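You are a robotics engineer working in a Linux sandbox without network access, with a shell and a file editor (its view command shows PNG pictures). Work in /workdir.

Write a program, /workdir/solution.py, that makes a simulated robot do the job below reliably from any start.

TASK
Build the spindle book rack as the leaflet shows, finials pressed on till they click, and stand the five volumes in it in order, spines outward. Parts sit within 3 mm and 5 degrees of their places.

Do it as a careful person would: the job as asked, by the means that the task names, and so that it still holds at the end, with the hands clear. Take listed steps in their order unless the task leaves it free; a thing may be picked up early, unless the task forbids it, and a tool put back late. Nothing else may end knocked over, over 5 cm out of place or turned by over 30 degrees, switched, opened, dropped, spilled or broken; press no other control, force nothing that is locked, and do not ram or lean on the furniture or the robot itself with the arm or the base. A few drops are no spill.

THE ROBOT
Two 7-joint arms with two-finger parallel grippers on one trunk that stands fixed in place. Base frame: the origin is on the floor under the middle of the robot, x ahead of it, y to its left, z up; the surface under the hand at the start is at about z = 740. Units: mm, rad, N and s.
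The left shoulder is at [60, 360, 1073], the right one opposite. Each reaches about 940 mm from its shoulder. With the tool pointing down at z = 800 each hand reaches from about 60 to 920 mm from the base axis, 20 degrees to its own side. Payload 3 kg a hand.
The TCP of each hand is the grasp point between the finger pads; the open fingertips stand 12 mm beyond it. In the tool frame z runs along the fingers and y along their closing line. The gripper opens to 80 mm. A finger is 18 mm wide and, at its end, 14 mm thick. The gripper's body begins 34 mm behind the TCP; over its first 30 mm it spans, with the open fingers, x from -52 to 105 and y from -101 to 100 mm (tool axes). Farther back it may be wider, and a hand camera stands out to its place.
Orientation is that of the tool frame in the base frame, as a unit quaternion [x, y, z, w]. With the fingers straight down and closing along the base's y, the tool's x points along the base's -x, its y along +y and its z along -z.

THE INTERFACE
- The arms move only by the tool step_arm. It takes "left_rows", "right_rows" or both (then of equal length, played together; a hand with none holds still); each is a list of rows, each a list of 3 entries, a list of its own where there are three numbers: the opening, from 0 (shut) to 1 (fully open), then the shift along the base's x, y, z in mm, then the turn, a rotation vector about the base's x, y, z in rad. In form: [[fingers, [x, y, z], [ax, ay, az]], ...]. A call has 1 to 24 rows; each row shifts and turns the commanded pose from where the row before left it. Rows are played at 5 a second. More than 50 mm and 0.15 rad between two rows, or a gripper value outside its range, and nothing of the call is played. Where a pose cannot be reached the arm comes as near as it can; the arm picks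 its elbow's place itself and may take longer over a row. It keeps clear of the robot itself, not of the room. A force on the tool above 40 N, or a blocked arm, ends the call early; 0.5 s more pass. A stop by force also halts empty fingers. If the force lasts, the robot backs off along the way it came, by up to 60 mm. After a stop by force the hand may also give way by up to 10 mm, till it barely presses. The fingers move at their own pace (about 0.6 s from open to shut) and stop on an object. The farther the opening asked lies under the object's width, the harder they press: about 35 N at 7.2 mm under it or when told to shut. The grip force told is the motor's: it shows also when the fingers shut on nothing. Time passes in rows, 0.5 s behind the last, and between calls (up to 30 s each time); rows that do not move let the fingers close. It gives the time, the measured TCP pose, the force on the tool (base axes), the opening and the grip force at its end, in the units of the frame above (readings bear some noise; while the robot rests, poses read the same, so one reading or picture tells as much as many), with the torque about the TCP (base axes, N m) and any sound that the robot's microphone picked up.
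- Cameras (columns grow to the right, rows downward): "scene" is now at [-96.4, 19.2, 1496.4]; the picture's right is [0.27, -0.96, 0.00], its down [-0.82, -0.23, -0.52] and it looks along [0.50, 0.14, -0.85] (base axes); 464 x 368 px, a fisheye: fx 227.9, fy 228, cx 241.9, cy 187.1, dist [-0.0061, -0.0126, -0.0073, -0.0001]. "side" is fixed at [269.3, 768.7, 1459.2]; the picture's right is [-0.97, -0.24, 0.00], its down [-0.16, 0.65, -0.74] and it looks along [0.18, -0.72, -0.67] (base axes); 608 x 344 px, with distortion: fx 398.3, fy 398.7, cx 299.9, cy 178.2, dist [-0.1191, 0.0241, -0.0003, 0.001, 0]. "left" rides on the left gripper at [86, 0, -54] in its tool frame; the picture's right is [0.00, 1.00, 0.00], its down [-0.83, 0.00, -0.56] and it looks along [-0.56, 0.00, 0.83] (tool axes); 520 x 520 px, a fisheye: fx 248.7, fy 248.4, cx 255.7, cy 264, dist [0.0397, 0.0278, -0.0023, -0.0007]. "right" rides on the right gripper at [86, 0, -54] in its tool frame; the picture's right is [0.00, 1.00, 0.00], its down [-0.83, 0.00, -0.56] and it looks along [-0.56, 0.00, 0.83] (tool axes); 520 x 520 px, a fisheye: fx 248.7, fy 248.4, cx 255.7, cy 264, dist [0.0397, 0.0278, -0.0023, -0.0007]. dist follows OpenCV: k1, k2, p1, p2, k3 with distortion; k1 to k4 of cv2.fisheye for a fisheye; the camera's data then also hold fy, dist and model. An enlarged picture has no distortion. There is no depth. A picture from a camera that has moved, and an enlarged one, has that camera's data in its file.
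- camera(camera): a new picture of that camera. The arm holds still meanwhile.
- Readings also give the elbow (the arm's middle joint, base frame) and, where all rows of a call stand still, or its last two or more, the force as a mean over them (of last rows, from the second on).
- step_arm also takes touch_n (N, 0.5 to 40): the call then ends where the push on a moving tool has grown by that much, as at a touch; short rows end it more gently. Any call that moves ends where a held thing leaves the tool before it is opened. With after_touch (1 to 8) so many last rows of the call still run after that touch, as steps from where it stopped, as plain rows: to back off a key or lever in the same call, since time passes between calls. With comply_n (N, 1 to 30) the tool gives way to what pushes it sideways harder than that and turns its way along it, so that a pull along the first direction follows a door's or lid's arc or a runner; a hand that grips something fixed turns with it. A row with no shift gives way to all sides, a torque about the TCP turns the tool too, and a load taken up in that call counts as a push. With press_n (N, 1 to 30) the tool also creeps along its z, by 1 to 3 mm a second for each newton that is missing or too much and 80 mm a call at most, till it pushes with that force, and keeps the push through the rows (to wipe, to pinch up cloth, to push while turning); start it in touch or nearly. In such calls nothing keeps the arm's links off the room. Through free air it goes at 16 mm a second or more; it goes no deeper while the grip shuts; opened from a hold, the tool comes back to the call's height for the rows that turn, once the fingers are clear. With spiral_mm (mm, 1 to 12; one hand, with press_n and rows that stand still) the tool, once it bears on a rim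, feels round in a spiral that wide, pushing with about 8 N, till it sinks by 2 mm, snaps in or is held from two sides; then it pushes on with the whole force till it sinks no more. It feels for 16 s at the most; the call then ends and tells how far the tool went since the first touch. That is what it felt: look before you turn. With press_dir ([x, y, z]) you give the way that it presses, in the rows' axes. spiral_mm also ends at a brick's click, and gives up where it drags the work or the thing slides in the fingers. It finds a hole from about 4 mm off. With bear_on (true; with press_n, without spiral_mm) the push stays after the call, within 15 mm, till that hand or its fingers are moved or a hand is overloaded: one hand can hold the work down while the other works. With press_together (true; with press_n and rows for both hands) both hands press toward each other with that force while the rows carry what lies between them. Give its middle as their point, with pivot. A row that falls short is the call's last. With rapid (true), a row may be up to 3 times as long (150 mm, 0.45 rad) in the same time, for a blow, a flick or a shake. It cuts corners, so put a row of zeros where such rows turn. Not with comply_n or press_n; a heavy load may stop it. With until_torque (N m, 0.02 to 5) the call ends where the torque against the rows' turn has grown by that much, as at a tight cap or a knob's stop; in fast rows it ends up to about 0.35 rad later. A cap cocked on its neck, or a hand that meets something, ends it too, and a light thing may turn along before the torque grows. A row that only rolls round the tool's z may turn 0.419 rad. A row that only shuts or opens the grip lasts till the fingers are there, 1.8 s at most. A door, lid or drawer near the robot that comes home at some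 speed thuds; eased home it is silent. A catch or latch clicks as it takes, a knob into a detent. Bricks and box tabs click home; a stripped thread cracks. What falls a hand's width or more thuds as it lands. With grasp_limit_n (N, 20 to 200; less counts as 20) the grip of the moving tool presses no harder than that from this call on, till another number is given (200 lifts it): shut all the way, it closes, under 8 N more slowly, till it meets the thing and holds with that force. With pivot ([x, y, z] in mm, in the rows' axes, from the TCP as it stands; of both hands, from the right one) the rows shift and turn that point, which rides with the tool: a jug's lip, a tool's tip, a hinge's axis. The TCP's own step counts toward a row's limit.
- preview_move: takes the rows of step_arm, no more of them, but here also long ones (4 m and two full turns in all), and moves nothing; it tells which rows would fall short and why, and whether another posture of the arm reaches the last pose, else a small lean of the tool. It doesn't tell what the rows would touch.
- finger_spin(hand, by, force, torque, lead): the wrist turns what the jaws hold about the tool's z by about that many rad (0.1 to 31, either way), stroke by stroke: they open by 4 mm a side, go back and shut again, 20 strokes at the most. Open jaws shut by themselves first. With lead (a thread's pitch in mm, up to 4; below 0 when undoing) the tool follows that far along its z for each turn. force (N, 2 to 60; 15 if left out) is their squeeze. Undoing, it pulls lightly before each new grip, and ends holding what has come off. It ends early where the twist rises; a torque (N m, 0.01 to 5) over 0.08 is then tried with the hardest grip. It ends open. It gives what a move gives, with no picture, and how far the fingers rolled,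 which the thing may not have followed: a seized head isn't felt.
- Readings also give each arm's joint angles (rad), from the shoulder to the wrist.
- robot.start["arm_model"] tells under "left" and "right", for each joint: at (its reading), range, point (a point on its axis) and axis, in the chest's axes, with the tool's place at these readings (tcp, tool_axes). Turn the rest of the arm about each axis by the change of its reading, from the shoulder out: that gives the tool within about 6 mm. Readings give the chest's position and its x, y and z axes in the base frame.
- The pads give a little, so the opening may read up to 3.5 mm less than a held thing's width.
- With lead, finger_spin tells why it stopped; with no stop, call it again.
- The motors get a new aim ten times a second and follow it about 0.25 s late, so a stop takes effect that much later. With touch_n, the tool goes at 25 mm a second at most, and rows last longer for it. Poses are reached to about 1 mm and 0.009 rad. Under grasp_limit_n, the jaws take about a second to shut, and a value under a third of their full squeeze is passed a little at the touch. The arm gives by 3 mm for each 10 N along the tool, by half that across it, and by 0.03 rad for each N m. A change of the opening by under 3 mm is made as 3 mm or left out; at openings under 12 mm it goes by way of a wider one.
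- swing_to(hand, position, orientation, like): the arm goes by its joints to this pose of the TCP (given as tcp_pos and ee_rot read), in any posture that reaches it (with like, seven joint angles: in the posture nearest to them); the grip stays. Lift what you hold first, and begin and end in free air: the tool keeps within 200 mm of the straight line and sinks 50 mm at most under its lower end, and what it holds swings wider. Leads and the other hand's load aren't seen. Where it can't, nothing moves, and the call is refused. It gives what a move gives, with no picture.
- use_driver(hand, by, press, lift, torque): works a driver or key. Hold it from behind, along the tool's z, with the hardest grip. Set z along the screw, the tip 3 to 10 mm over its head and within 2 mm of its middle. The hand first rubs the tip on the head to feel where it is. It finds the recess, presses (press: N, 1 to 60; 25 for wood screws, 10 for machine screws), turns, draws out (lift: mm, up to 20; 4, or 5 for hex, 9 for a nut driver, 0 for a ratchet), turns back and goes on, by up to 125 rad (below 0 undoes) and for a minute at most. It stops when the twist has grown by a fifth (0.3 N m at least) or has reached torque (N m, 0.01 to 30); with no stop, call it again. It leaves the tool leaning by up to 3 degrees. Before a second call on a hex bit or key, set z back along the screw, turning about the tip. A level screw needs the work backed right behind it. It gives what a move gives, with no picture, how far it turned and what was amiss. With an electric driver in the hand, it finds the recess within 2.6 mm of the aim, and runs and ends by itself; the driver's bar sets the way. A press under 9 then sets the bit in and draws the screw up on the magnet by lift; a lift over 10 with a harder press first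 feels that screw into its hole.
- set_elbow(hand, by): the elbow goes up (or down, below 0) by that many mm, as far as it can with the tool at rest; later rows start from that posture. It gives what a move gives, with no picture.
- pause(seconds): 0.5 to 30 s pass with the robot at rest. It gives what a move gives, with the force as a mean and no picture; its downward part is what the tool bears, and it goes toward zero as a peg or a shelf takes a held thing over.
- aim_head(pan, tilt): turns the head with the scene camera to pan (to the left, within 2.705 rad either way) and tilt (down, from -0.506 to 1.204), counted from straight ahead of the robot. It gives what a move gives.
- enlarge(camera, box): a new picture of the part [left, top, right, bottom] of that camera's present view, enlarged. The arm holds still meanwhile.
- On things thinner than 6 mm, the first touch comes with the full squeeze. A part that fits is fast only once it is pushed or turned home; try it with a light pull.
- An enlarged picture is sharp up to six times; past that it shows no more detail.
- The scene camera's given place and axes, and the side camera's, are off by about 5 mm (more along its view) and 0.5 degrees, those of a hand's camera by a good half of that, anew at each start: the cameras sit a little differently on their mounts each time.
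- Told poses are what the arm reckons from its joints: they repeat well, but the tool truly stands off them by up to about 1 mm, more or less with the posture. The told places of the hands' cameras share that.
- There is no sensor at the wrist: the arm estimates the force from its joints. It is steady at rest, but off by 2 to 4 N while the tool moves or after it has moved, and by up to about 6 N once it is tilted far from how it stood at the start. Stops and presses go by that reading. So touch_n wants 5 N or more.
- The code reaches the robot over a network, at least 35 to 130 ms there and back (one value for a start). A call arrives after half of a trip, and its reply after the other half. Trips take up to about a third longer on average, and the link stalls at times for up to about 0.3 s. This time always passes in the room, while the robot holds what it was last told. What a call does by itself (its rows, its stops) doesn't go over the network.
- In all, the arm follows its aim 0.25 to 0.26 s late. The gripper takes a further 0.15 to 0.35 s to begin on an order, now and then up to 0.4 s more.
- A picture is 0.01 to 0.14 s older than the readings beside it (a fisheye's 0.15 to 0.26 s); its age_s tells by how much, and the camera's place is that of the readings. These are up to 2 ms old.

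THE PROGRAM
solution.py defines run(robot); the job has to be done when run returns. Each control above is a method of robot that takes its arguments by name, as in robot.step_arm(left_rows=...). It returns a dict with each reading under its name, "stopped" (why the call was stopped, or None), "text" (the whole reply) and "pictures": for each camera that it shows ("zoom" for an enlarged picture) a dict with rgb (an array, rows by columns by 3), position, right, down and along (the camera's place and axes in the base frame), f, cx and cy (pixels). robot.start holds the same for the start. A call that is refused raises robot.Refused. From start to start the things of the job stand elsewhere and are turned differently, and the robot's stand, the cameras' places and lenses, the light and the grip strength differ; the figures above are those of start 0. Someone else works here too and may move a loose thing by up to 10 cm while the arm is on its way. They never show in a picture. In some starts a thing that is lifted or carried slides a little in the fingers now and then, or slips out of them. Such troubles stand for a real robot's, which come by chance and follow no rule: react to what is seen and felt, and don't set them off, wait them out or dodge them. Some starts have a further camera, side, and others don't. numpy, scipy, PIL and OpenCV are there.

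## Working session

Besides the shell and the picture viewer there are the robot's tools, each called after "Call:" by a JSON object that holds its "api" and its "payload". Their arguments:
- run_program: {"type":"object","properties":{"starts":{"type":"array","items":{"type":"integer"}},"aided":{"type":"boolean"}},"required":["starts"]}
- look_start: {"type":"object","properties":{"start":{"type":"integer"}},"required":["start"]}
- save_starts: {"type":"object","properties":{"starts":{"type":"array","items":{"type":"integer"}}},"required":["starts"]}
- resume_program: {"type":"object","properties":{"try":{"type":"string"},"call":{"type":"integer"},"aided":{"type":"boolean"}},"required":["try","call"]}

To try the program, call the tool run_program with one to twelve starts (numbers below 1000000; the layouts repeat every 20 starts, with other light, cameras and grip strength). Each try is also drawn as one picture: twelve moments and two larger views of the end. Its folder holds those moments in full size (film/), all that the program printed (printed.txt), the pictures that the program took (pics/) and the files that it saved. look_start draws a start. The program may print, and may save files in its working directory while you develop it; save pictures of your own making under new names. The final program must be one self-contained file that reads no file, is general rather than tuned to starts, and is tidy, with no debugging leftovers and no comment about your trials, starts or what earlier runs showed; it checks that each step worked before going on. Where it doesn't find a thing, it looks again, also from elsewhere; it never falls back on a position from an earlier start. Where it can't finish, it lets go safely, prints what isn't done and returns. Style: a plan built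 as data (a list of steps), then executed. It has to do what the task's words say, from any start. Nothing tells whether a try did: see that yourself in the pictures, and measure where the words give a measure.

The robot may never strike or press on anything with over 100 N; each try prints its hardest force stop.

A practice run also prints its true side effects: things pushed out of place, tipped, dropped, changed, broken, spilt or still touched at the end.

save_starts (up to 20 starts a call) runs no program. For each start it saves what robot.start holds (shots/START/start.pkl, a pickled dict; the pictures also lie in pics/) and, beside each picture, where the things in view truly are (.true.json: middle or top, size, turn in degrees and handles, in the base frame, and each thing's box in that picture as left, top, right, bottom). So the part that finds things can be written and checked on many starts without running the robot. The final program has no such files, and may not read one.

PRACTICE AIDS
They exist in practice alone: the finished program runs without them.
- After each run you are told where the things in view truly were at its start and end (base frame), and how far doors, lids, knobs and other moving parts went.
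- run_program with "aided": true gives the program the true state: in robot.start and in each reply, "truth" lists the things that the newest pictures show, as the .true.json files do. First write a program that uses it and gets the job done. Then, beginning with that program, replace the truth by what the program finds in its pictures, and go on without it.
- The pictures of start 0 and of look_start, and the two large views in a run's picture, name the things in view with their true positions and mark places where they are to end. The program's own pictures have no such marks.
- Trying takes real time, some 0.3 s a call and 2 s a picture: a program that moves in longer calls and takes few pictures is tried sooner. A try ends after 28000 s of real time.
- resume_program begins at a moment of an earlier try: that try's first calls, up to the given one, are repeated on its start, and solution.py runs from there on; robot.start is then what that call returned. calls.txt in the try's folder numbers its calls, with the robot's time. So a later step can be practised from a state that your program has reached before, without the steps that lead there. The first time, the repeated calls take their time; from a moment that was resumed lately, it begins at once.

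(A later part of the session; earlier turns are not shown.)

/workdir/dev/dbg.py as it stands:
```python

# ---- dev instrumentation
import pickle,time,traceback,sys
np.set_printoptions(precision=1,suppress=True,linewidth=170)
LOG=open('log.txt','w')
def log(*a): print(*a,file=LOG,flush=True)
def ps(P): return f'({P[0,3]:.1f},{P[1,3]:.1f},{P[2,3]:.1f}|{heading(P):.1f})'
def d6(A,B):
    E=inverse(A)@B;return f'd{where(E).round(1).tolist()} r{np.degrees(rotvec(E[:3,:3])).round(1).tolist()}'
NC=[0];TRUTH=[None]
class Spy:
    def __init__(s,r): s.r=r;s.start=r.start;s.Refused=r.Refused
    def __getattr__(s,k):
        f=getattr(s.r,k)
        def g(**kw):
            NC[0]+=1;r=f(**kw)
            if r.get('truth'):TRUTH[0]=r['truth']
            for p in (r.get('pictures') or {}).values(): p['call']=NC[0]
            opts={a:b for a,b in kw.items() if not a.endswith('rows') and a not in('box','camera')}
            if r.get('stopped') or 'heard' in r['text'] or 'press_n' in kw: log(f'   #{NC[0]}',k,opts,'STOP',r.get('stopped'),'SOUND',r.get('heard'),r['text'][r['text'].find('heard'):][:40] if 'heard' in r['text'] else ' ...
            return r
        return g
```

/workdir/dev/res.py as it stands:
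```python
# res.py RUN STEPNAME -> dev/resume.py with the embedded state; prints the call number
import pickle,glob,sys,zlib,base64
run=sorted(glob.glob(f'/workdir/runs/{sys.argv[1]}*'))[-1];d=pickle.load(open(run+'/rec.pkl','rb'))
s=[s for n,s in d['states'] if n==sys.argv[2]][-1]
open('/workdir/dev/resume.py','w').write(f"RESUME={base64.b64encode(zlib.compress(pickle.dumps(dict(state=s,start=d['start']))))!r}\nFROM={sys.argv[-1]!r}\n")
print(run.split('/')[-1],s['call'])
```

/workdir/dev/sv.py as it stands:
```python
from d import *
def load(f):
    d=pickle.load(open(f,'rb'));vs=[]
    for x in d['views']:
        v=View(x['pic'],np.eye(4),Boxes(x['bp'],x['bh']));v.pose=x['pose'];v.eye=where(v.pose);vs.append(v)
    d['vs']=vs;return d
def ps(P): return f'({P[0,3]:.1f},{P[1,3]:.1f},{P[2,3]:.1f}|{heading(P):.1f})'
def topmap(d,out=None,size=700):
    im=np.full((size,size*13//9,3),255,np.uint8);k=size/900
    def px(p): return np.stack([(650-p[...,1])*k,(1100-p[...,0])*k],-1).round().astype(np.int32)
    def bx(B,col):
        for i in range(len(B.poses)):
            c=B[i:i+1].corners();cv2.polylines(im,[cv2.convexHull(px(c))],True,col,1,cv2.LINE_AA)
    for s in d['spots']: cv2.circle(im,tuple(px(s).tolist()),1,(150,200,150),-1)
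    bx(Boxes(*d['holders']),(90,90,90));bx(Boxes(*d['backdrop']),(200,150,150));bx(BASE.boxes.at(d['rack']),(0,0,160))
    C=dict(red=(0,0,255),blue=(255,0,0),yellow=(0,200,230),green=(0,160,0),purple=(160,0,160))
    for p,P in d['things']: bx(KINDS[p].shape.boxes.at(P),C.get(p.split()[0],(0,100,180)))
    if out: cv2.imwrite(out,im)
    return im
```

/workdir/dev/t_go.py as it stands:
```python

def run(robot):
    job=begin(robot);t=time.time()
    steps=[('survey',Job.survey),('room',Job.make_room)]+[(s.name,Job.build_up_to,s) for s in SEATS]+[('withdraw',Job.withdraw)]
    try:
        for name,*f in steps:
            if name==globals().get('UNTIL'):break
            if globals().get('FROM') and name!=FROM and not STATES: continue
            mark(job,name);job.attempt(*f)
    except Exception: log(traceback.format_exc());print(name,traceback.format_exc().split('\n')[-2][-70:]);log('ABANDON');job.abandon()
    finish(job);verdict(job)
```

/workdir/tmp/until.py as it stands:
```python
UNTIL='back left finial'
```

Call:
{"api": "resume_program", "payload": {"try": "072_start392", "call": 403, "aided": true}}

```text
start 392: the program ran to its end; ended at 896 s after 208 calls; force stops 0; side effects: none; picture: runs/073_start392/film.png
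truly, at the start (base frame, mm): rack base middle [655.0, 65.0, 757.0], turned -81.0 degrees; spindle middle [745.0, -110.0, 796.0], turned 0.0 degrees; spindle middle [745.0, -160.0, 796.0], turned 0.0 degrees; spindle middle [745.0, -210.0, 796.0], turned 0.0 degrees; spindle middle [745.0, -260.0, 796.0], turned 0.0 degrees; long rail middle [535.0, 70.0, 747.0], turned -90.0 degrees; short rail middle [462.0, 146.0, 747.0], turned -12.0 degrees; short rail middle [457.0, -17.0, 747.0], turned 145.0 degrees; divider middle [601.0, -158.0, 784.0], turned -72.0 degrees; divider middle [616.0, -204.0, 784.0], turned -72.0 degrees; divider middle [631.0, -250.0, 784.0], turned -72.0 degrees; divider middle [646.0, -295.0, 784.0], turned -72.0 degrees; red volume middle [696.0, 397.0, 817.0], turned -88.0 degrees; blue volume middle [564.0, 293.0, 817.0], turned -88.0 degrees; yellow volume middle [698.0, 331.0, 817.0], turned -88.0 degrees; green volume middle [701.0, 265.0, 817.0], turned -88.0 degrees
truly, at the end (base frame, mm): rack base middle [655.0, 65.0, 757.0], turned -81.0 degrees; spindle middle [695.0, 174.0, 808.0], turned 39.0 degrees; spindle middle [725.0, -27.0, 808.0], turned 9.0 degrees; spindle middle [584.0, 157.0, 808.0], turned 24.0 degrees; spindle middle [615.0, -44.0, 808.0], turned 10.0 degrees; long rail middle [710.0, 74.0, 839.0], turned -81.0 degrees; short rail middle [670.0, -36.0, 839.0], turned -81.0 degrees; short rail middle [639.0, 166.0, 839.0], turned -81.0 degrees; divider middle [638.0, 122.0, 796.0], turned -81.0 degrees; divider middle [644.0, 84.0, 796.0], turned -81.0 degrees; divider middle [650.0, 45.0, 796.0], turned -81.0 degrees; divider middle [656.0, 5.0, 796.0], turned -81.0 degrees; red volume middle [696.0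, 397.0, 817.0], turned -88.0 degrees; blue volume middle [564.0, 293.0, 817.0], turned -88.0 degrees; yellow volume middle [698.0, 331.0, 817.0], turned -88.0 degrees; green volume middle [701.0, 265.0, 817.0], turned -88.0 degrees
off: volume 1:[-243.1, 100.4, -28.0]t0 volume 2:[-200.2, -46.2, -28.0]t0 volume 3:[-256.0, 92.1, -28.0]t0 volume 4:[-229.5, 84.7, -28.0]t0 4 clicks 0 152 MB
```

```bash
cd /workdir && head -60 runs/073_start392/log.txt | cut -c1-200; python3 dev/res.py 072_start389 'front right spindle' && echo "UNTIL='back rail'" > tmp/until.py && dev/build.sh dev/dbg.py dev/t_main.py dev/resume.py tmp/until.py dev/t_go.py
```

```text
#403 install back rail
   #408 lift_elbow right (159.9,-719.6,1020.4|104.7) q [-0.7, -0.6, -0.6] -> [-1.1, -0.5, -0.2] plan [-1.3, -0.5, 0.0] 1.3
   #434 lift_elbow right (398.5,-17.8,1010.0|-179.8) q [-0.1, -0.2, 0.9] -> [-0.1, -0.2, 0.9] plan [0.8, -0.1, -0.0] 0.0
   #437 swing_back right (398.5,-17.8,1010.0|-179.9) q [-0.1, -0.2, 0.9] -> [0.8, -0.1, 0.0] plan [0.8, -0.1, -0.0] 0.6
 #449 grasp long rail(530.2,-489.5,741.1|-15.0) Way[right c12.3 [559.0, -497.0, 757.0] yaw-15 lean[-0.0, -15.0] rel0.0]
  resting @455 s0.77 d[-0.3, -0.5, 0.4] r[0.0, 0.0, -0.1]
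  -> None gap17.4 
 #460 bring right back rail
  #464 watch_rack right
   load @466 s0.83 d[-0.0, 0.0, -0.8] r[0.0, 0.0, -0.0] T[0.2, -0.2, -0.4] y-0 t0
   re_rack @466 s0.78 d[-0.2, 1.4, -0.4] r[0.0, 0.0, 0.1] T[-1.0, -0.2, 1.2] y0 t0
   -> True  
  -> Way[right c8.1 [705.0, 103.0, 860.0] yaw99 lean[-0.0, -15.0] rel12]  
 #466 aim right back rail Way[right c8.1 [705.0, 103.0, 860.0] yaw99 lean[-0.0, -15.0] rel12]
  load @470 s0.82 d[0.0, -0.0, 0.3] r[-0.0, -0.0, -0.0] T[-0.6, -0.2, 0.1] y0 t0
  load @473 s0.81 d[-0.0, 0.0, 0.8] r[-0.0, 0.0, 0.0] T[0.0, -0.4, -0.4] y0 t0
  re_rack @473 s0.79 d[0.4, 0.1, -0.2] r[0.0, 0.0, 0.2] T[-1.2, 0.3, 1.0] y-0 t0
  load @476 s0.78 d[0.0, 0.1, -0.1] r[-0.0, -0.0, -0.0] T[0.7, 0.5, -0.7] y0 t0
  re_rack @476 s0.79 d[0.1, -0.1, -0.1] r[0.0, 0.0, -0.0] T[-1.1, 0.4, 0.9] y-0 t0
 #476 insert right Way[right c8.1 [705.0, 103.0, 860.0] yaw99 lean[-0.0, -15.0] rel12]
  load @480 s0.85 d[-0.4, -0.1, 3.3] r[0.0, 2.1, 0.0] T[0.7, -0.1, -1.5] y0 t6
  load @484 s0.82 d[-1.6, 0.1, 0.1] r[-0.0, 5.0, 0.0] T[-0.3, 0.7, 1.0] y0 t7
  load @488 s0.87 d[-0.3, 0.0, 0.3] r[-0.0, 0.6, 0.0] T[-0.4, 1.6, -0.1] y-0 t2
  -> True F[0.1, -1.4, -0.9] gap17.6 
 #490 inspect right back rail
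  re_rack @492 s0.72 d[-0.1, -0.4, -0.6] r[0.0, 0.0, -0.1] T[-0.6, 0.3, 1.3] y0 t0
  inspect @492 s0.73 d[0.0, -1.5, 7.7] r[0.8, 4.3, -0.0] T[-1.0, -0.4, 0.6] y0 t0
  -> (0.0,-1.5,7.7|-0.0)  
 #492 press back rail
   #497 lift_elbow right (160.0,-719.6,1019.8|105.0) q [-0.7, -0.5, -0.5] -> [-0.8, -0.5, -0.5] plan [-1.3, -0.5, 0.0] 0.1
  #501 watch_rack left
   re_rack @503 s0.65 d[-0.0, -0.5, 0.1] r[0.0, 0.0, -0.2] T[-0.1, 0.3, 0.7] y0 t0
   -> True  
  #503 inspect left back rail
   re_rack @505 s0.67 d[-0.5, 0.2, 0.3] r[0.0, 0.0, 0.0] T[-0.3, -0.2, 0.4] y0 t0
   inspect @505 s0.73 d[0.2, -1.1, 0.2] r[0.1, -0.0, 0.2] T[-0.6, -0.7, -0.3] y0 t0
   -> (0.2,-1.1,0.2|0.2)  
   #507 step_arm {'touch_n': 12} STOP stopped in row 14 (left hand): the force on the tool changed by as much as was asked; the commanded pose now lies on the row's line, as far along as the tool got 
  #508 inspect left back rail
   re_rack @510 s0.66 d[-0.2, 0.1, 0.1] r[0.0, 0.0, 0.1] T[-0.3, -0.3, 0.6] y0 t0
   inspect @510 s0.71 d[0.2, -1.1, 0.0] r[0.1, 0.0, 0.1] T[-0.7, -0.9, -0.1] y0 t0
   -> (0.2,-1.1,0.0|0.1)  
  -> (0.98,(0.2,-1.1,0.0|0.1))  
#510 install left rail
 #510 grasp short rail(457.9,-17.5,739.0|-124.7) Way[left c4.4 [469.0, -1.0, 753.0] yaw-125 lean[0.0, 0.0] rel0.0]
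  resting @516 s0.91 d[0.1, -0.5, 0.2] r[0.0, 0.0, 0.0]
  -> None gap17.6 
 #520 bring left left rail
   #521 lift_elbow left (469.2,-0.9,778.4|55.3) q [0.1, 0.6, 0.5] -> [0.6, 0.5, 0.2] plan [0.7, 0.5, -0.0] 0.8
  #525 watch_rack left
   load @527 s0.84 d[-0.0, 0.0, -0.4] r[-0.0, -0.0, 0.0] T[0.2, 0.2, -0.5] y-0 t0
   re_rack @527 s0.70 d[0.6, -0.4, 0.0] r[0.0, 0.0, -0.0] T[-0.0, 0.4, 0.7] y0 t0
   -> True  
  -> Way[left c1.8 [620.0, 162.0, 846.0] yaw9 lean[0.0, -0.0] rel1]  
 #527 aim left left rail Way[left c1.8 [620.0, 162.0, 846.0] yaw9 lean[0.0, -0.0] rel1]
  load @531 s0.88 d[-0.0, 0.1, 0.3] r[-0.0, -0.0, 0.0] T[0.2, -0.3, -0.4] y0 t0
  load @534 s0.87 d[-0.0, -0.1, 0.1] r[0.0, -0.0, 0.0] T[-0.0, 0.5, -0.0] y0 t0
  load @537 s0.87 d[0.0, 0.1, -0.0] r[-0.0, -0.0, 0.0] T[0.4, -0.0, -0.1] y1 t0
  re_rack @537 s0.66 d[-0.3, 0.7, 0.2] r[0.0, 0.0, 0.0] T[0.4, -0.3, 0.6] y0 t0
  load @540 s0.87 d[0.0, -0.0, -0.0] r[0.0, -0.0, 0.0] T[0.2, -0.1, -0.6] y-0 t0
072_start389 412
2699 solution.py
```

Call:
{"api": "resume_program", "payload": {"try": "072_start389", "call": 412, "aided": true}}

```text
start 389: the program ran to its end; ended at 1444 s after 300 calls; force stops 0; side effects: none; picture: runs/074_start389/film.png
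truly, at the start (base frame, mm): rack base middle [543.0, 124.0, 757.0], turned 91.0 degrees; spindle middle [640.0, -100.0, 796.0], turned 1.0 degrees; spindle middle [641.0, -150.0, 796.0], turned 1.0 degrees; spindle middle [642.0, -200.0, 796.0], turned 1.0 degrees; spindle middle [643.0, -250.0, 796.0], turned 1.0 degrees; long rail middle [315.0, 135.0, 747.0], turned -87.0 degrees; short rail middle [409.0, 182.0, 747.0], turned 21.0 degrees; short rail middle [355.0, -95.0, 747.0], turned 94.0 degrees; divider middle [519.0, -58.0, 784.0], turned -88.0 degrees; divider middle [521.0, -106.0, 784.0], turned -88.0 degrees; divider middle [523.0, -154.0, 784.0], turned -88.0 degrees; divider middle [524.0, -202.0, 784.0], turned -88.0 degrees; red volume middle [613.0, 431.0, 817.0], turned -90.0 degrees; blue volume middle [477.0, 332.0, 817.0], turned -90.0 degrees; yellow volume middle [613.0, 365.0, 817.0], turned -90.0 degrees; green volume middle [613.0, 299.0, 817.0], turned -90.0 degrees
truly, at the end (base frame, mm): rack base middle [543.0, 124.0, 757.0], turned 91.0 degrees; spindle middle [651.0, -43.0, 749.0], turned -151.0 degrees; spindle middle [489.0, 21.0, 808.0], turned 31.0 degrees; spindle middle [485.0, 225.0, 808.0], turned 46.0 degrees; spindle middle [602.0, 23.0, 808.0], turned 16.0 degrees; long rail middle [500.0, -490.0, 747.0], turned 165.0 degrees; short rail middle [530.0, -370.0, 747.0], turned -180.0 degrees; short rail middle [355.0, -95.0, 747.0], turned 94.0 degrees; divider middle [553.0, 64.0, 796.0], turned -89.0 degrees; divider middle [551.0, 104.0, 796.0], turned -89.0 degrees; divider middle [551.0, 143.0, 796.0], turned -89.0 degrees; divider middle [550.0, 183.0, 796.0], turned -89.0 degrees; red volume middle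 [613.0, 431.0, 817.0], turned -90.0 degrees; blue volume middle [477.0, 332.0, 817.0], turned -90.0 degrees; yellow volume middle [613.0, 365.0, 817.0], turned -90.0 degrees; green volume middle [613.0, 299.0, 817.0], turned -90.0 degrees
front right spindle <run_path>.Cramped: the spindle cannot be got at
off: front right spindle:[0.5, 112.2, 0.0]t0 back rail:[-613.2, -2.3, -92.0]t0 left rail:[-114.2, 191.8, -92.0]t0 right rail:[-317.2, 191.8, -92.0]t0 8 clicks 0 310 MB
```

```bash
cd /workdir && grep -v "^ *\(load\|re_rack\|inspect\)" runs/074_start389/log.txt | cut -c1-190 | head -120; dev/py dev/r.py 074_start389 map-1
```

```text
#412 install front right spindle
   #417 lift_elbow right (160.0,-720.2,1020.2|105.1) q [-0.5, -0.6, -0.8] -> [-0.9, -0.5, -0.4] plan [-1.3, -0.5, 0.0] 0.4
   #426 lift_elbow left (439.6,72.5,1009.5|-179.9) q [0.0, -0.2, 0.6] -> [0.0, -0.2, 0.6] plan [0.6, -0.1, 0.0] 0.0
   #429 swing_back left (439.6,72.5,1009.5|-179.9) q [0.0, -0.2, 0.6] -> [0.6, -0.1, 0.0] plan [0.7, -0.1, 0.0] 0.4
   #441 lift_elbow left (159.8,719.7,1020.2|-104.7) q [-0.5, -0.6, -0.8] -> [-1.0, -0.5, -0.3] plan [-1.3, -0.5, -0.0] 0.9
   #447 lift_elbow right (295.8,-95.2,1010.2|180.0) q [0.3, -0.6, 0.6] -> [0.6, -0.5, 0.2] plan [0.8, -0.5, -0.0] 0.3
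 #459 detour spindle(680.0,-76.9,750.1|179.9) front right spindle
  -> (NOWAY,NOWAY)  
 #459 tip spindle(680.0,-76.9,750.1|179.9)
  -> False  
 #459 make_room
  #459 roomy_pose
   -> (513.0,122.5,739.8|91.3)  (11s)
  #459 detour short rail(409.0,182.5,739.7|111.4) left rail
   -> (Way[right c4.3 [389.0, 233.0, 754.0] yaw111 lean[0.0, 0.0] rel0.0],Way[right c3.8 [530.0, -424.0, 754.0] yaw-90 lean[0.0, 0.0] rel0.0])  
  #459 relocate short rail(409.0,182.5,739.7|111.4) Way[right c4.3 [389.0, 233.0, 754.0] yaw111 lean[0.0, 0.0] rel0.0] Way[right c3.8 [530.0, -424.0, 754.0] yaw-90 lean[0.0, 0.0] rel0.0]
   #459 grasp short rail(409.0,182.5,739.7|111.4) Way[right c4.3 [389.0, 233.0, 754.0] yaw111 lean[0.0, 0.0] rel0.0]
    resting @465 s0.88 d[-0.6, -0.0, -0.3] r[0.0, 0.0, -0.1]
    -> None gap17.4 
   #469 set_down Way[right c3.8 [530.0, -424.0, 754.0] yaw-90 lean[0.0, 0.0] rel0.0]
    resting @482 s0.87 d[-0.3, -0.4, -0.3] r[0.0, 0.0, 0.3]
  #482 detour spindle(680.0,-76.9,750.1|179.9) front right spindle
   -> (NOWAY,NOWAY)  
  #482 detour spindle(680.0,-76.9,750.1|179.9) front right spindle
   -> (NOWAY,NOWAY)  
  #482 draw_rack (513.0,122.5,739.8|91.3)
   !! there is no room for the fingers behind the base
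  !! there is no room for the fingers behind the base
 #482 stir spindle(680.0,-76.9,750.1|179.9)
 !! the spindle cannot be got at
#482 recover 0
 #487 watch_rack right
  -> True  
#489 install front right spindle
 #489 detour spindle(680.0,-76.9,750.1|179.9) front right spindle
  -> (NOWAY,NOWAY)  
 #489 tip spindle(680.0,-76.9,750.1|179.9)
  -> False  
 #489 make_room
  #489 roomy_pose
   -> (513.0,122.3,739.8|91.1)  (11s)
  #489 detour spindle(680.0,-76.9,750.1|179.9) front right spindle
   -> (NOWAY,NOWAY)  
  #489 detour spindle(680.0,-76.9,750.1|179.9) front right spindle
   -> (NOWAY,NOWAY)  
  #489 draw_rack (513.0,122.3,739.8|91.1)
   !! there is no room for the fingers behind the base
  !! there is no room for the fingers behind the base
 #489 stir spindle(680.0,-76.9,750.1|179.9)
 !! the spindle cannot be got at
#489 recover 1
 #491 watch_rack right
  -> True  
#493 install front right spindle
 #493 detour spindle(680.0,-76.9,750.1|179.9) front right spindle
  -> (NOWAY,NOWAY)  
 #493 tip spindle(680.0,-76.9,750.1|179.9)
  -> False  
 #493 make_room
  #493 roomy_pose
   -> (533.0,124.6,739.8|91.1)  (7s)
  #493 detour spindle(680.0,-76.9,750.1|179.9) front right spindle
   -> (NOWAY,NOWAY)  
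  #493 detour spindle(680.0,-76.9,750.1|179.9) front right spindle
   -> (NOWAY,NOWAY)  
  #493 draw_rack (533.0,124.6,739.8|91.1)
   !! there is no room for the fingers behind the base
  !! there is no room for the fingers behind the base
 #493 stir spindle(680.0,-76.9,750.1|179.9)
  #493 push spindle(680.0,-76.9,750.1|179.9) Way[right c40.7 [710.0, -187.0, 758.0] yaw17 lean[-0.0, -20.0] rel0.0]
   resting @499 s0.53 d[1.1, -0.5, 0.2] r[0.2, 0.0, 0.0]
   resting @505 s0.27 d[0.4, -6.3, 3.4] r[-2.9, -0.0, -0.0]
   !! the spindle is not where it was
  !! the spindle is not where it was
 !! the spindle is not where it was
#505 recover 2
 #510 watch_rack right
  -> True  
 #512 search spindle(667.9,-38.6,749.0|179.7) 190
  #529 find_fallen (.,.)
   -> M(657.6,-45.9,749.2|169.5) s0.73t90 M(653.1,-49.9,762.6|119.0) s0.69t100 M(649.7,-63.8,781.3|127.7) s0.55t115  (17s)
  search @546 s0.63 d[-0.0, 0.2, 0.1] r[0.0, -0.5, 0.0]
#546 install front right spindle
 #546 detour spindle(657.8,-46.0,749.2|-151.4) front right spindle
  -> (NOWAY,NOWAY)  
 #546 tip spindle(657.8,-46.0,749.2|-151.4)
  -> False  
 #546 make_room
  #546 roomy_pose
   -> (433.2,121.1,739.8|91.1)  (16s)
  #546 detour long rail(314.7,135.1,740.0|92.8) back rail
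   -> (Way[right c1.4 [315.0, 135.0, 754.0] yaw93 lean[0.0, 0.0] rel0.0],Way[right c1.2 [500.0, -490.0, 754.0] yaw-15 lean[0.0, 0.0] rel0.0])  
  #546 relocate long rail(314.7,135.1,740.0|92.8) Way[right c1.4 [315.0, 135.0, 754.0] yaw93 lean[0.0, 0.0] rel0.0] Way[right c1.2 [500.0, -490.0, 754.0] yaw-15 lean[0.0, 0.0] rel0.0]
   #546 grasp long rail(314.7,135.1,740.0|92.8) Way[right c1.4 [315.0, 135.0, 754.0] yaw93 lean[0.0, 0.0] rel0.0]
    resting @552 s0.83 d[-0.2, 0.2, 0.3] r[0.0, 0.0, -0.1]
    -> None gap17.2 
   #556 set_down Way[right c1.2 [500.0, -490.0, 754.0] yaw-15 lean[0.0, 0.0] rel0.0]
    resting @568 s0.74 d[-0.1, 0.3, 0.8] r[0.0, 0.0, -0.4]
  #568 detour finial(412.1,15.7,749.0|167.0) back left finial
   -> (Way[right c1.8 [393.0, 20.0, 756.0] yaw167 lean[-0.0, 48.0] rel0.0],Way[right c1.1 [413.0, -345.0, 756.0] yaw-60 lean[0.0, 48.0] rel0.0])  
  #568 relocate finial(412.1,15.7,749.0|167.0) Way[right c1.8 [393.0, 20.0, 756.0] yaw167 lean[-0.0, 48.0] rel0.0] Way[right c1.1 [413.0, -345.0, 756.0] yaw-60 lean[0.0, 48.0] rel0.0]
   #568 grasp finial(412.1,15.7,749.0|167.0) Way[right c1.8 [393.0, 20.0, 756.0] yaw167 lean[-0.0, 48.0] rel0.0]
    resting @575 s0.74 d[0.0, -0.6, 0.2] r[-0.8, 0.0, 0.0]
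    resting @575 s0.74 d[0.0, -0.0, 0.3] r[-3.0, 0.0, 0.2]
    resting @575 s0.25 d[-0.2, 1.2, -4.5] r[17.4, 0.0, -0.9]
    _finial @575 s0.74 d[0.0, -0.0, 0.3] r[-3.0, 0.0, 0.2]
    -> None gap17.8 
   #579 set_down Way[right c1.1 [413.0, -345.0, 756.0] yaw-60 lean[0.0, 48.0] rel0.0]
    resting @592 s0.74 d[0.0, -2.3, 0.4] r[0.9, -0.0, -0.0]
    resting @592 s0.73 d[0.0, 0.5, 0.2] r[3.0, 0.0, -0.2]
    resting @592 s0.40 d[0.1, -1.0, 2.1] r[0.2, 0.0, -0.0]
    _finial @592 s0.74 d[0.0, -2.3, 0.4] r[0.9, -0.0, -0.0]
  #592 detour spindle(657.8,-46.0,749.2|-151.4) front right spindle
   -> (NOWAY,NOWAY)  
  #592 detour spindle(657.8,-46.0,749.2|-151.4) front right spindle
   -> (NOWAY,NOWAY)  
  #592 draw_rack (433.2,121.1,739.8|91.1)
   !! there is no room for the fingers behind the base
  !! there is no room for the fingers behind the base
 #592 stir spindle(657.8,-46.0,749.2|-151.4)
```

View /workdir/runs/074_start389/film.png

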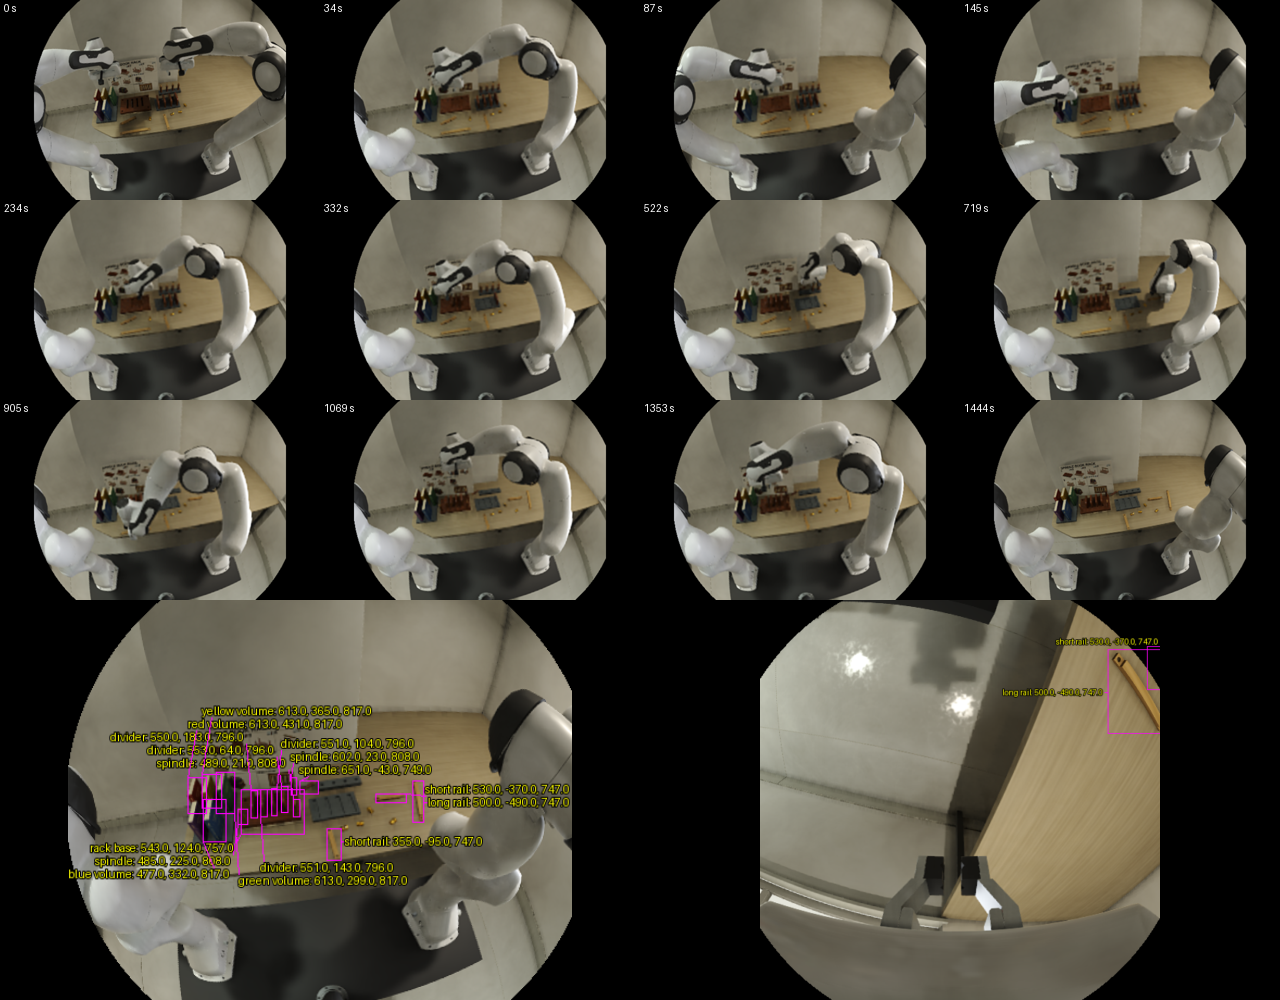

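View /workdir/tmp/o.png

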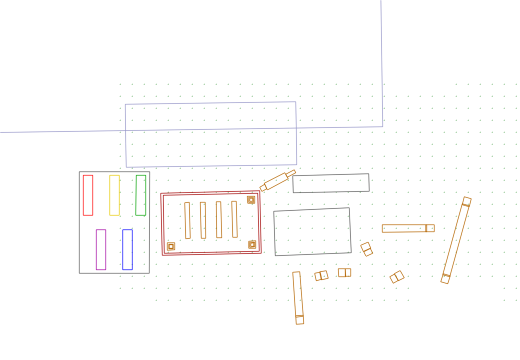

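```bash
cd /workdir && cat dev/src/25_parts.py
```

```text
# ---------------------------------------------------------------- the parts
# A part's frame has its origin in the middle of its foot, z up, and x across the way it is gripped (along it for a
# rail). The base's x runs to the right and its y to the back, seen from its label.

TABLE = 740.0
POSTS = [(-101.5, 56), (101.5, 56), (-101.5, -56), (101.5, -56)]
SLOTS = [(u, -8) for u in (-58.8, -19.6, 19.6, 58.8)]
COVERS = {"red": (0, 1, -0.1), "blue": (0, -0.6, -0.8), "yellow": (0, 0.3, 0.95), "green": (0, -0.9, 0.4),
          "purple": (0, 0.35, -0.95)}

BASE = Shape(
    Boxes.spanning((-124, 124, -78, 78, 0, 15), (-118.5, 118.5, -72.5, 72.5, 15, 32.5)),
    prism(oblong(118.5, 72.6), 15.5, 34, MAHOGANY, 9)
    + [e for post in POSTS for e in patch(circle(6.1, *post), 33.2, DARK)]
    + [e for slot in SLOTS for e in patch(oblong(6.45, 45.4, *slot), 33.2, DARK)])

SPINDLE = Shape.lathed(
    Boxes.spanning((-6, 6, -6, 6, 0, 14), (-9, 9, -9, 9, 14, 72), (-4, 4, -4, 4, 72, 96)),
    ([(0, 4.9), (1.2, 5.9), (14, 5.9)], (0.5, 0, 1)),
    ([(14, 8.7), (20, 8.9), (24.5, 6.8), (36, 8.4), (56, 6.9), (62, 8.8), (71.8, 8.8)], MAHOGANY),
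    ([(71.8, 3.9), (94, 3.9), (96, 2.8)], (0.3, 0.7, 1.5)))

FINIAL = Shape.lathed(
    Boxes.spanning((-9, 9, -9, 9, 0, 13), (-10, 10, -10, 10, 13, 29.5)),
    ([(0, 9), (11.3, 9), (13.3, 7.05), (17.3, 9.3), (18.1, 9.7), (19.1, 10), (20.1, 10.1), (21.8, 10), (23, 9.7),
      (24, 9.4), (25, 8.9), (25.9, 8.3), (26.7, 7.3), (27.4, 5.9), (28.2, 3.2), (29.4, 0.1)], BRASS))
BALL = shift(z=20.1)  # where the finial is widest
ON_ITS_SIDE = shift(-14.6, 0, 9) @ turn(Y, 87)
PIN = Shape.lathed(Boxes(), ([(0.5, 3.9), (8, 3.9), (10, 2.8)], (0, 0.7, 1.5)))  # as far as it stands over the rails


def divider_shape():
    angles = np.radians(np.linspace(0, 90, 5))
    corner = np.c_[np.cos(angles), np.sin(angles)] * 18 + (26.8, 57.8)
    outline = np.r_[[(-44.8, 0.2), (44.8, 0.2)], corner, corner[::-1] * (-1, 1)]
    shape = Shape(Boxes.spanning((-45, 45, 0, 76, -6, 6)), prism(outline, -5.9, 5.9, (0.3, 2, 0), 9, 8),
                  cores=Boxes.spanning((-43, 43, 2, 62, -4.5, 4.5), (-32, 32, 2, 74, -4.5, 4.5)))
    return shape.at(frame(rotation=np.array([Y, Z, X]).T))


def rail_shape(hole, laps):
    """A rail with a hole that far to either side. laps gives, for each halved end, the heights that it spans."""
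    low, high = (side * (hole - 9 if side in laps else hole + 9.1) for side in (-1, 1))
    edges = prism(oblong((high - low) / 2, 9.1, (high + low) / 2), 0, 14, BEECH)
    spans = [(low, high, -9, 9, 0, 14)]
    for side, (foot, top) in laps.items():
        edges = [e for e in edges if side * e[0, 0] < hole - 9.1 or not foot <= e[0, 2] <= top]
        edges += [e for e in prism(oblong(9.1, 9.1, side * hole), foot, top, BEECH, 6) if side * e[0, 0] > hole - 9]
        spans.append((side * (hole - 12), side * (hole + 9), -9, 9, foot, top))
    for side in (-1, 1):
        edges += patch(circle(4.3, side * hole, 0, 12), laps.get(side, (0, 14))[1] - 0.3, DARK)
    return Shape(Boxes.spanning(*spans), edges, cores=Boxes.spanning(*spans).grown(-1.5))


def book_shape(cover):
    """A volume. Its few edges that run across are set closer, as they alone tell how far back it stands."""
    coarse, fine = (prism(oblong(11.8, 50), 0, 142, np.multiply(cover, 1.5) + (-0.3, 0, 0), step)
                    + patch(oblong(9.95, 47.7, 0, 0.6), 139, BRIGHT, 0.7 * step) for step in (12, 2.2))
    edges = [e for e in coarse if abs(e[1, 0]) < 0.5]
    edges += [e for e in fine if abs(e[1, 0]) > 0.5 and abs(e[0, 0]) < 9.5 and e[0, 1] < 49.9 and e[0, 2] < 141]
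    return Shape(Boxes.spanning((-12, 12, -50, 50, 0, 142)), edges, cores=Boxes.spanning((-10, 10, -48, 48, 2, 136)))


def holder_shape(half_x, half_y, height):
    return Shape(Boxes.spanning((-half_x, half_x, -half_y, half_y, 0, height)),
                 prism(oblong(half_x, half_y), 0, height, SLATE, 12))


def pad_shape(side):
    """The dark pad of a finger, in the tool's frame with the jaws shut."""
    edges = [edge((9, side * y, 10.2), Y, Z, X, Z, DARK) for y in np.linspace(1.5, 8.5, 5)]
    edges += [edge((9, side * 9.5, z), Z, side * Y, X, X, DARK) for z in np.linspace(-3, 9, 7)]
    edges += [edge((-9, side * y, -4.65), Y, -Z, -Z, -X, DARK) for y in np.linspace(1, 6, 4)]
    return Shape(Boxes(), edges)


DIVIDER, BOOK = divider_shape(), book_shape((0, 0, 0))
LONG_RAIL, SHORT_RAIL = rail_shape(101.5, {-1: (0, 7), 1: (0, 7)}), rail_shape(56, {1: (7, 14)})
PADS = {side: pad_shape(side) for side in (-1, 1)}

# The leaflet's frame lies in the middle of its foot, with x to the back. It leans, it is known by its drawing of the
# rack from above, and it stands before a wall.
LEAFLET = Shape(
    Boxes.spanning((-213, 213, 0, 312, -100, 0)),
    patch(oblong(54.6, 33.7, 100.3, 48.4), 0, DARK)
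    + [e for k in range(-2, 3) for e in patch(oblong(4.3, 20.3, 100.3 + 17.3 * k, 45.2), 0, BRIGHT, 10)],
).at(turn(Y, 11) @ frame(rotation=np.array([-Y, Z, -X]).T))
WALL = Shape(Boxes.spanning((0, 600, -430, 1500, 0, 1500)),
             [edge((0, y, 0), Y, -X, Z, Z, (0, -1, -2)) for y in np.linspace(-370, -250, 25)]).at(shift(97.5))


@dataclass(eq=False)
class Grip:
    """A way to hold a part: the tool's pose in the part's frame, and the width between the jaws."""
    pose: np.ndarray
    width: float
    cost: float = 0.0  # how much worse than the best way it is
    play: float = 9.0  # how much wider than the part the jaws stand to take it


@dataclass(eq=False)
class Kind:
    """What is known of one kind of part. Heights count from its seat in the rack."""
    shape: Shape
    period: float  # the turn about z after which it looks the same
    grips: list
    mouth: float  # the height at which it begins to enter
    releases: tuple  # heights at which it may be let go
    leans: tuple  # how it may lie after a fall, in degrees about y
    stages: list  # poses on the table, each with the grips that bring it there; each leads on to the one before it
    rolls: tuple = (0,)  # how else it may lie, in degrees about x

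    def __post_init__(self):
        self.rest, grips = self.stages[0]
        self.stages[0] = self.rest, self.grips + grips

    def turns(self):
        return np.array([turn(Z, yaw) for yaw in np.arange(0, 360, self.period)])

    def guises(self):
        """The turns after which it fills about the same room: a rail's onto its other faces, and end for end."""
        middle = shift(*self.shape.boxes.middle())
        turns = itertools.product(range(0, 360, 90), np.arange(0, self.period, 180)) if any(self.rolls) else [(0, 0)]
        return [middle @ turn(X, roll) @ turn(Z, yaw) @ inverse(middle) for roll, yaw in turns]


def top_grips(width, height, yaws, tilts, offsets=(0,), cost=0.0):
    """Grips from above; a tilted hand holds higher, as one corner of its fingers reaches lower."""
    return [Grip(pointing((offset, 0, height + abs(tilt) / 15), yaw, tilt), width,
                 cost + abs(tilt) / 10 + abs(offset) / 25)
            for yaw in yaws for tilt in tilts for offset in offsets]


def at_ends(grips, offset):
    """These grips on a board, moved toward either of its ends."""
    return [Grip(shift(y=y) @ grip.pose, grip.width, grip.cost + 3) for grip in grips for y in (-offset, offset)]


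def shallow(grips, by=5.0, play=3.5):
    """These grips as a last resort: less deep, and with the jaws hardly wider than the part."""
    return [Grip(grip.pose @ shift(z=-by), grip.width, grip.cost + 10, play) for grip in grips]


def low_grips(rest, width, spots, yaws, tilts, cost=0.0):
    """Grips on a part in this rest, at spots of the table, the fingertips just off it. The first tilt is best."""
    return [Grip(inverse(rest) @ pointing((*spot[:2], 14.5 + min(abs(tilt) / 12, 2)), yaw, tilt), width,
                 cost + abs(tilt - tilts[0]) / 15) for spot in spots for yaw in yaws for tilt in tilts]


def finial_grips(tilts):
    """Grips on a lying finial from all sides: on its ball, keeping off the collar, or from its ball to its foot."""
    grips, centre = [], where(ON_ITS_SIDE @ BALL)
    for skew in np.linspace(-45, 45, 13):
        along = turn(Z, skew)[:3, 0]
        grips += low_grips(ON_ITS_SIDE, 20, [centre + along * abs(skew) / 9], (skew, skew + 180), tilts, abs(skew) / 10)
        ball, foot = centre + 9.7 * along, where(ON_ITS_SIDE) - 9 * np.sign(skew) * Y
        grips += low_grips(ON_ITS_SIDE, round((ball - foot) @ along), [(ball + foot) / 2], (skew - 90, skew + 90),
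                           tilts, 4)
    return grips


TILTS = (0, -15, -30, 15)
UPRIGHT = np.eye(4)
FLAT_DIVIDER, DIVIDER_ON_EDGE = shift(-38, 0, 6) @ turn(Y, 90), shift(0, 38, 45) @ turn(X, 90)
LYING_SPINDLE = shift(-48, 0, 8.9) @ turn(Y, 90)
KINDS = {
    "divider": Kind(
        DIVIDER, 180, top_grips(12, 65, [90], TILTS) + top_grips(12, 70, [90], TILTS, cost=1), 16, (1, 5),
        (0, 16, 35, 55, 74, 90),
        [(UPRIGHT, at_ends(top_grips(12, 67, [90], TILTS), 24) + shallow(top_grips(12, 70, [90], TILTS))
          + [Grip(pointing((0, np.sign(tilt) * 29, 60), 90, tilt), 12, 4) for tilt in (45, -45)]),
         (DIVIDER_ON_EDGE, low_grips(FLAT_DIVIDER, 76, [(0, 0)], (90, -90), (48, 54, 42, -35))),
         (FLAT_DIVIDER, low_grips(FLAT_DIVIDER, 76, [(0, 0), (0, 20), (0, -20)], (90, -90), (0, -20, 20))
          + shallow(low_grips(FLAT_DIVIDER, 76, [(0, 0), (0, 20), (0, -20)], (90, -90), (0, -20, 20))))]),
    "spindle": Kind(
        SPINDLE, 15, top_grips(8, 87, [0], TILTS) + top_grips(8, 94, [0], TILTS, cost=1), 14, (1, 4, 7),
        (0, 22, 42, 60, 76, 90, 105, 122, 140),
        [(UPRIGHT, low_grips(LYING_SPINDLE, 17.6, [(21, 0)], [0], (48, 54, 42), 3)
          + low_grips(LYING_SPINDLE, 17.6, [(21, 0)], [180], [-35], 4)),
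         (LYING_SPINDLE, low_grips(LYING_SPINDLE, 17.6, [(-31, 0), (19, 0)], (0, 180), (0, -20, -35, 20, 35, 50))
          + shallow(low_grips(LYING_SPINDLE, 17.6, [(-31, 0), (19, 0)], (0, 180), (0, -20, 20)), 3, 6))]),
    "long rail": Kind(
        LONG_RAIL, 180, top_grips(18, 14.5, [0], (0, -15, 15), (0, -30, 30)), 24, (1, 6, 12), (0, 8, 16, 26),
        [(UPRIGHT, top_grips(18, 14.5, [0], (0, -25, 25), (-55, 55, -80, 80)))], (0, 90)),
    "short rail": Kind(
        SHORT_RAIL, 360, top_grips(18, 14.5, [0, 180], (0, -15, 15), (0, -20, 20)), 24, (1, 6, 11), (0, 10, 22, 36),
        [(UPRIGHT, top_grips(18, 14.5, [0, 180], (0, -25, 25), (-38, 38, -54, 54)))], (0, 90)),
    "finial": Kind(
        FINIAL, 15, low_grips(ON_ITS_SIDE, 20, [where(ON_ITS_SIDE @ BALL)], [0], (48, 54, 42)), 10, (0,), (87, 0),
        [(ON_ITS_SIDE, finial_grips((0, -15, -25, -35, 22)) + shallow(finial_grips((0, -20)), 3.5, 6))]),
    **{colour + " volume": Kind(
        book_shape(cover), 360, top_grips(24, 136, [90, -90], TILTS) + top_grips(24, 141, [90, -90], TILTS, cost=1.5),
        60, (1,), (0, 12, -12, 25, -25), [(UPRIGHT, at_ends(top_grips(24, 137, [90, -90], TILTS), 38))])
       for colour, cover in COVERS.items()},
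}

# Each holder with what it holds, and where.
HOLDERS = {
    "divider": (holder_shape(94.7, 55.7, 13.5), DIVIDER, [shift(x, 0, 6) for x in (-72, -24, 24, 72)]),
    "spindle": (holder_shape(95, 21.7, 17.5), SPINDLE, [shift(x, 0, 8) for x in (-75, -25, 25, 75)]),
    "volume": (holder_shape(87.8, 126.9, 15), BOOK,
               [shift(x, y, 6) for x, y in ((-66, 68), (0, 68), (66, 68), (-33, -68), (33, -68))]),
}


@dataclass(eq=False)
class Seat:
    """A place in the rack, in the base's frame, and the kind of part that belongs there."""
    name: str
    part: str
    pose: np.ndarray

    def holds(self, error):
        """Whether a part sits right that is seen to be off its place by this error. None can sit too low, a finial on
        its pin cannot be off to a side, and a volume in its bay hardly can."""
        if error is None:
            return False
        middle = KINDS[self.part].shape.boxes.middle()
        x, y, z = apply(error, middle) - middle
        if self.part == "finial":
            return np.hypot(x, y) < 7 and z < 2.8
        if "volume" in self.part:
            x, y = 0.6 * x, 1.15 * y
        return length((x, y, max(z, 0))) < 2.8 and angle(error, np.eye(4)) < 4.5


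CORNERS = ["back left", "back right", "front left", "front right"]
DIVIDER_SEATS = [Seat(f"divider {k + 1}", "divider", shift(*slot, 18)) for k, slot in enumerate(SLOTS)]
SPINDLE_SEATS = [Seat(f"{corner} spindle", "spindle", shift(*post, 20)) for corner, post in zip(CORNERS, POSTS)]
RAIL_SEATS = [Seat("back rail", "long rail", shift(0, 56, 92)),
              Seat("left rail", "short rail", flat(-101.5, 0, 92, 90)),
              Seat("right rail", "short rail", flat(101.5, 0, 92, 90))]
FINIAL_SEATS = [Seat(f"{corner} finial", "finial", shift(*post, 106)) for corner, post in zip(CORNERS, POSTS)]
VOLUME_SEATS = [Seat(f"volume {k + 1}", colour + " volume", shift(39.2 * (k - 2), -7.6, 34))
                for k, colour in enumerate(COVERS)]
SEATS = DIVIDER_SEATS + SPINDLE_SEATS + RAIL_SEATS + FINIAL_SEATS + VOLUME_SEATS
```

```bash
cd /workdir && grep -l "no room for the fingers behind" runs/*/log.txt | tr '\n' ' '; echo; grep -h "draw_rack" runs/0[67]*/log.txt | wc -l; grep -n "step_arm" runs/072_start395/log.txt | head -5; cat dev/dbg.py | head -60
```

```text
runs/044_start208/log.txt runs/044_start215/log.txt runs/072_start389/log.txt runs/074_start389/log.txt 
111
28:   #164 step_arm {'touch_n': 6} STOP stopped in row 8 (left hand): the force on the tool changed by as much as was asked; the commanded pose now lies on the row's line, as far along as the tool got SOUND None 
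41:   #190 step_arm {'touch_n': 6} STOP stopped in row 8 (right hand): the force on the tool changed by as much as was asked; the commanded pose now lies on the row's line, as far along as the tool got SOUND None 
307:   #594 step_arm {'touch_n': 12} STOP stopped in row 14 (left hand): the force on the tool changed by as much as was asked; the commanded pose now lies on the row's line, as far along as the tool got SOUND None 
345:   #655 step_arm {'touch_n': 12} STOP stopped in row 14 (left hand): the force on the tool changed by as much as was asked; the commanded pose now lies on the row's line, as far along as the tool got SOUND None 
374:   #697 step_arm {'touch_n': 28} STOP None SOUND snap heard: snap

# ---- dev instrumentation
import pickle,time,traceback,sys
np.set_printoptions(precision=1,suppress=True,linewidth=170)
LOG=open('log.txt','w')
def log(*a): print(*a,file=LOG,flush=True)
def ps(P): return f'({P[0,3]:.1f},{P[1,3]:.1f},{P[2,3]:.1f}|{heading(P):.1f})'
def d6(A,B):
    E=inverse(A)@B;return f'd{where(E).round(1).tolist()} r{np.degrees(rotvec(E[:3,:3])).round(1).tolist()}'
NC=[0];TRUTH=[None]
class Spy:
    def __init__(s,r): s.r=r;s.start=r.start;s.Refused=r.Refused
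    def __getattr__(s,k):
        f=getattr(s.r,k)
        def g(**kw):
            NC[0]+=1;r=f(**kw)
            if r.get('truth'):TRUTH[0]=r['truth']
            for p in (r.get('pictures') or {}).values(): p['call']=NC[0]
            opts={a:b for a,b in kw.items() if not a.endswith('rows') and a not in('box','camera')}
            if r.get('stopped') or 'heard' in r['text'] or 'press_n' in kw: log(f'   #{NC[0]}',k,opts,'STOP',r.get('stopped'),'SOUND',r.get('heard'),r['text'][r['text'].find('heard'):][:40] if 'heard' in r['text'] else '')
            return r
        return g
```

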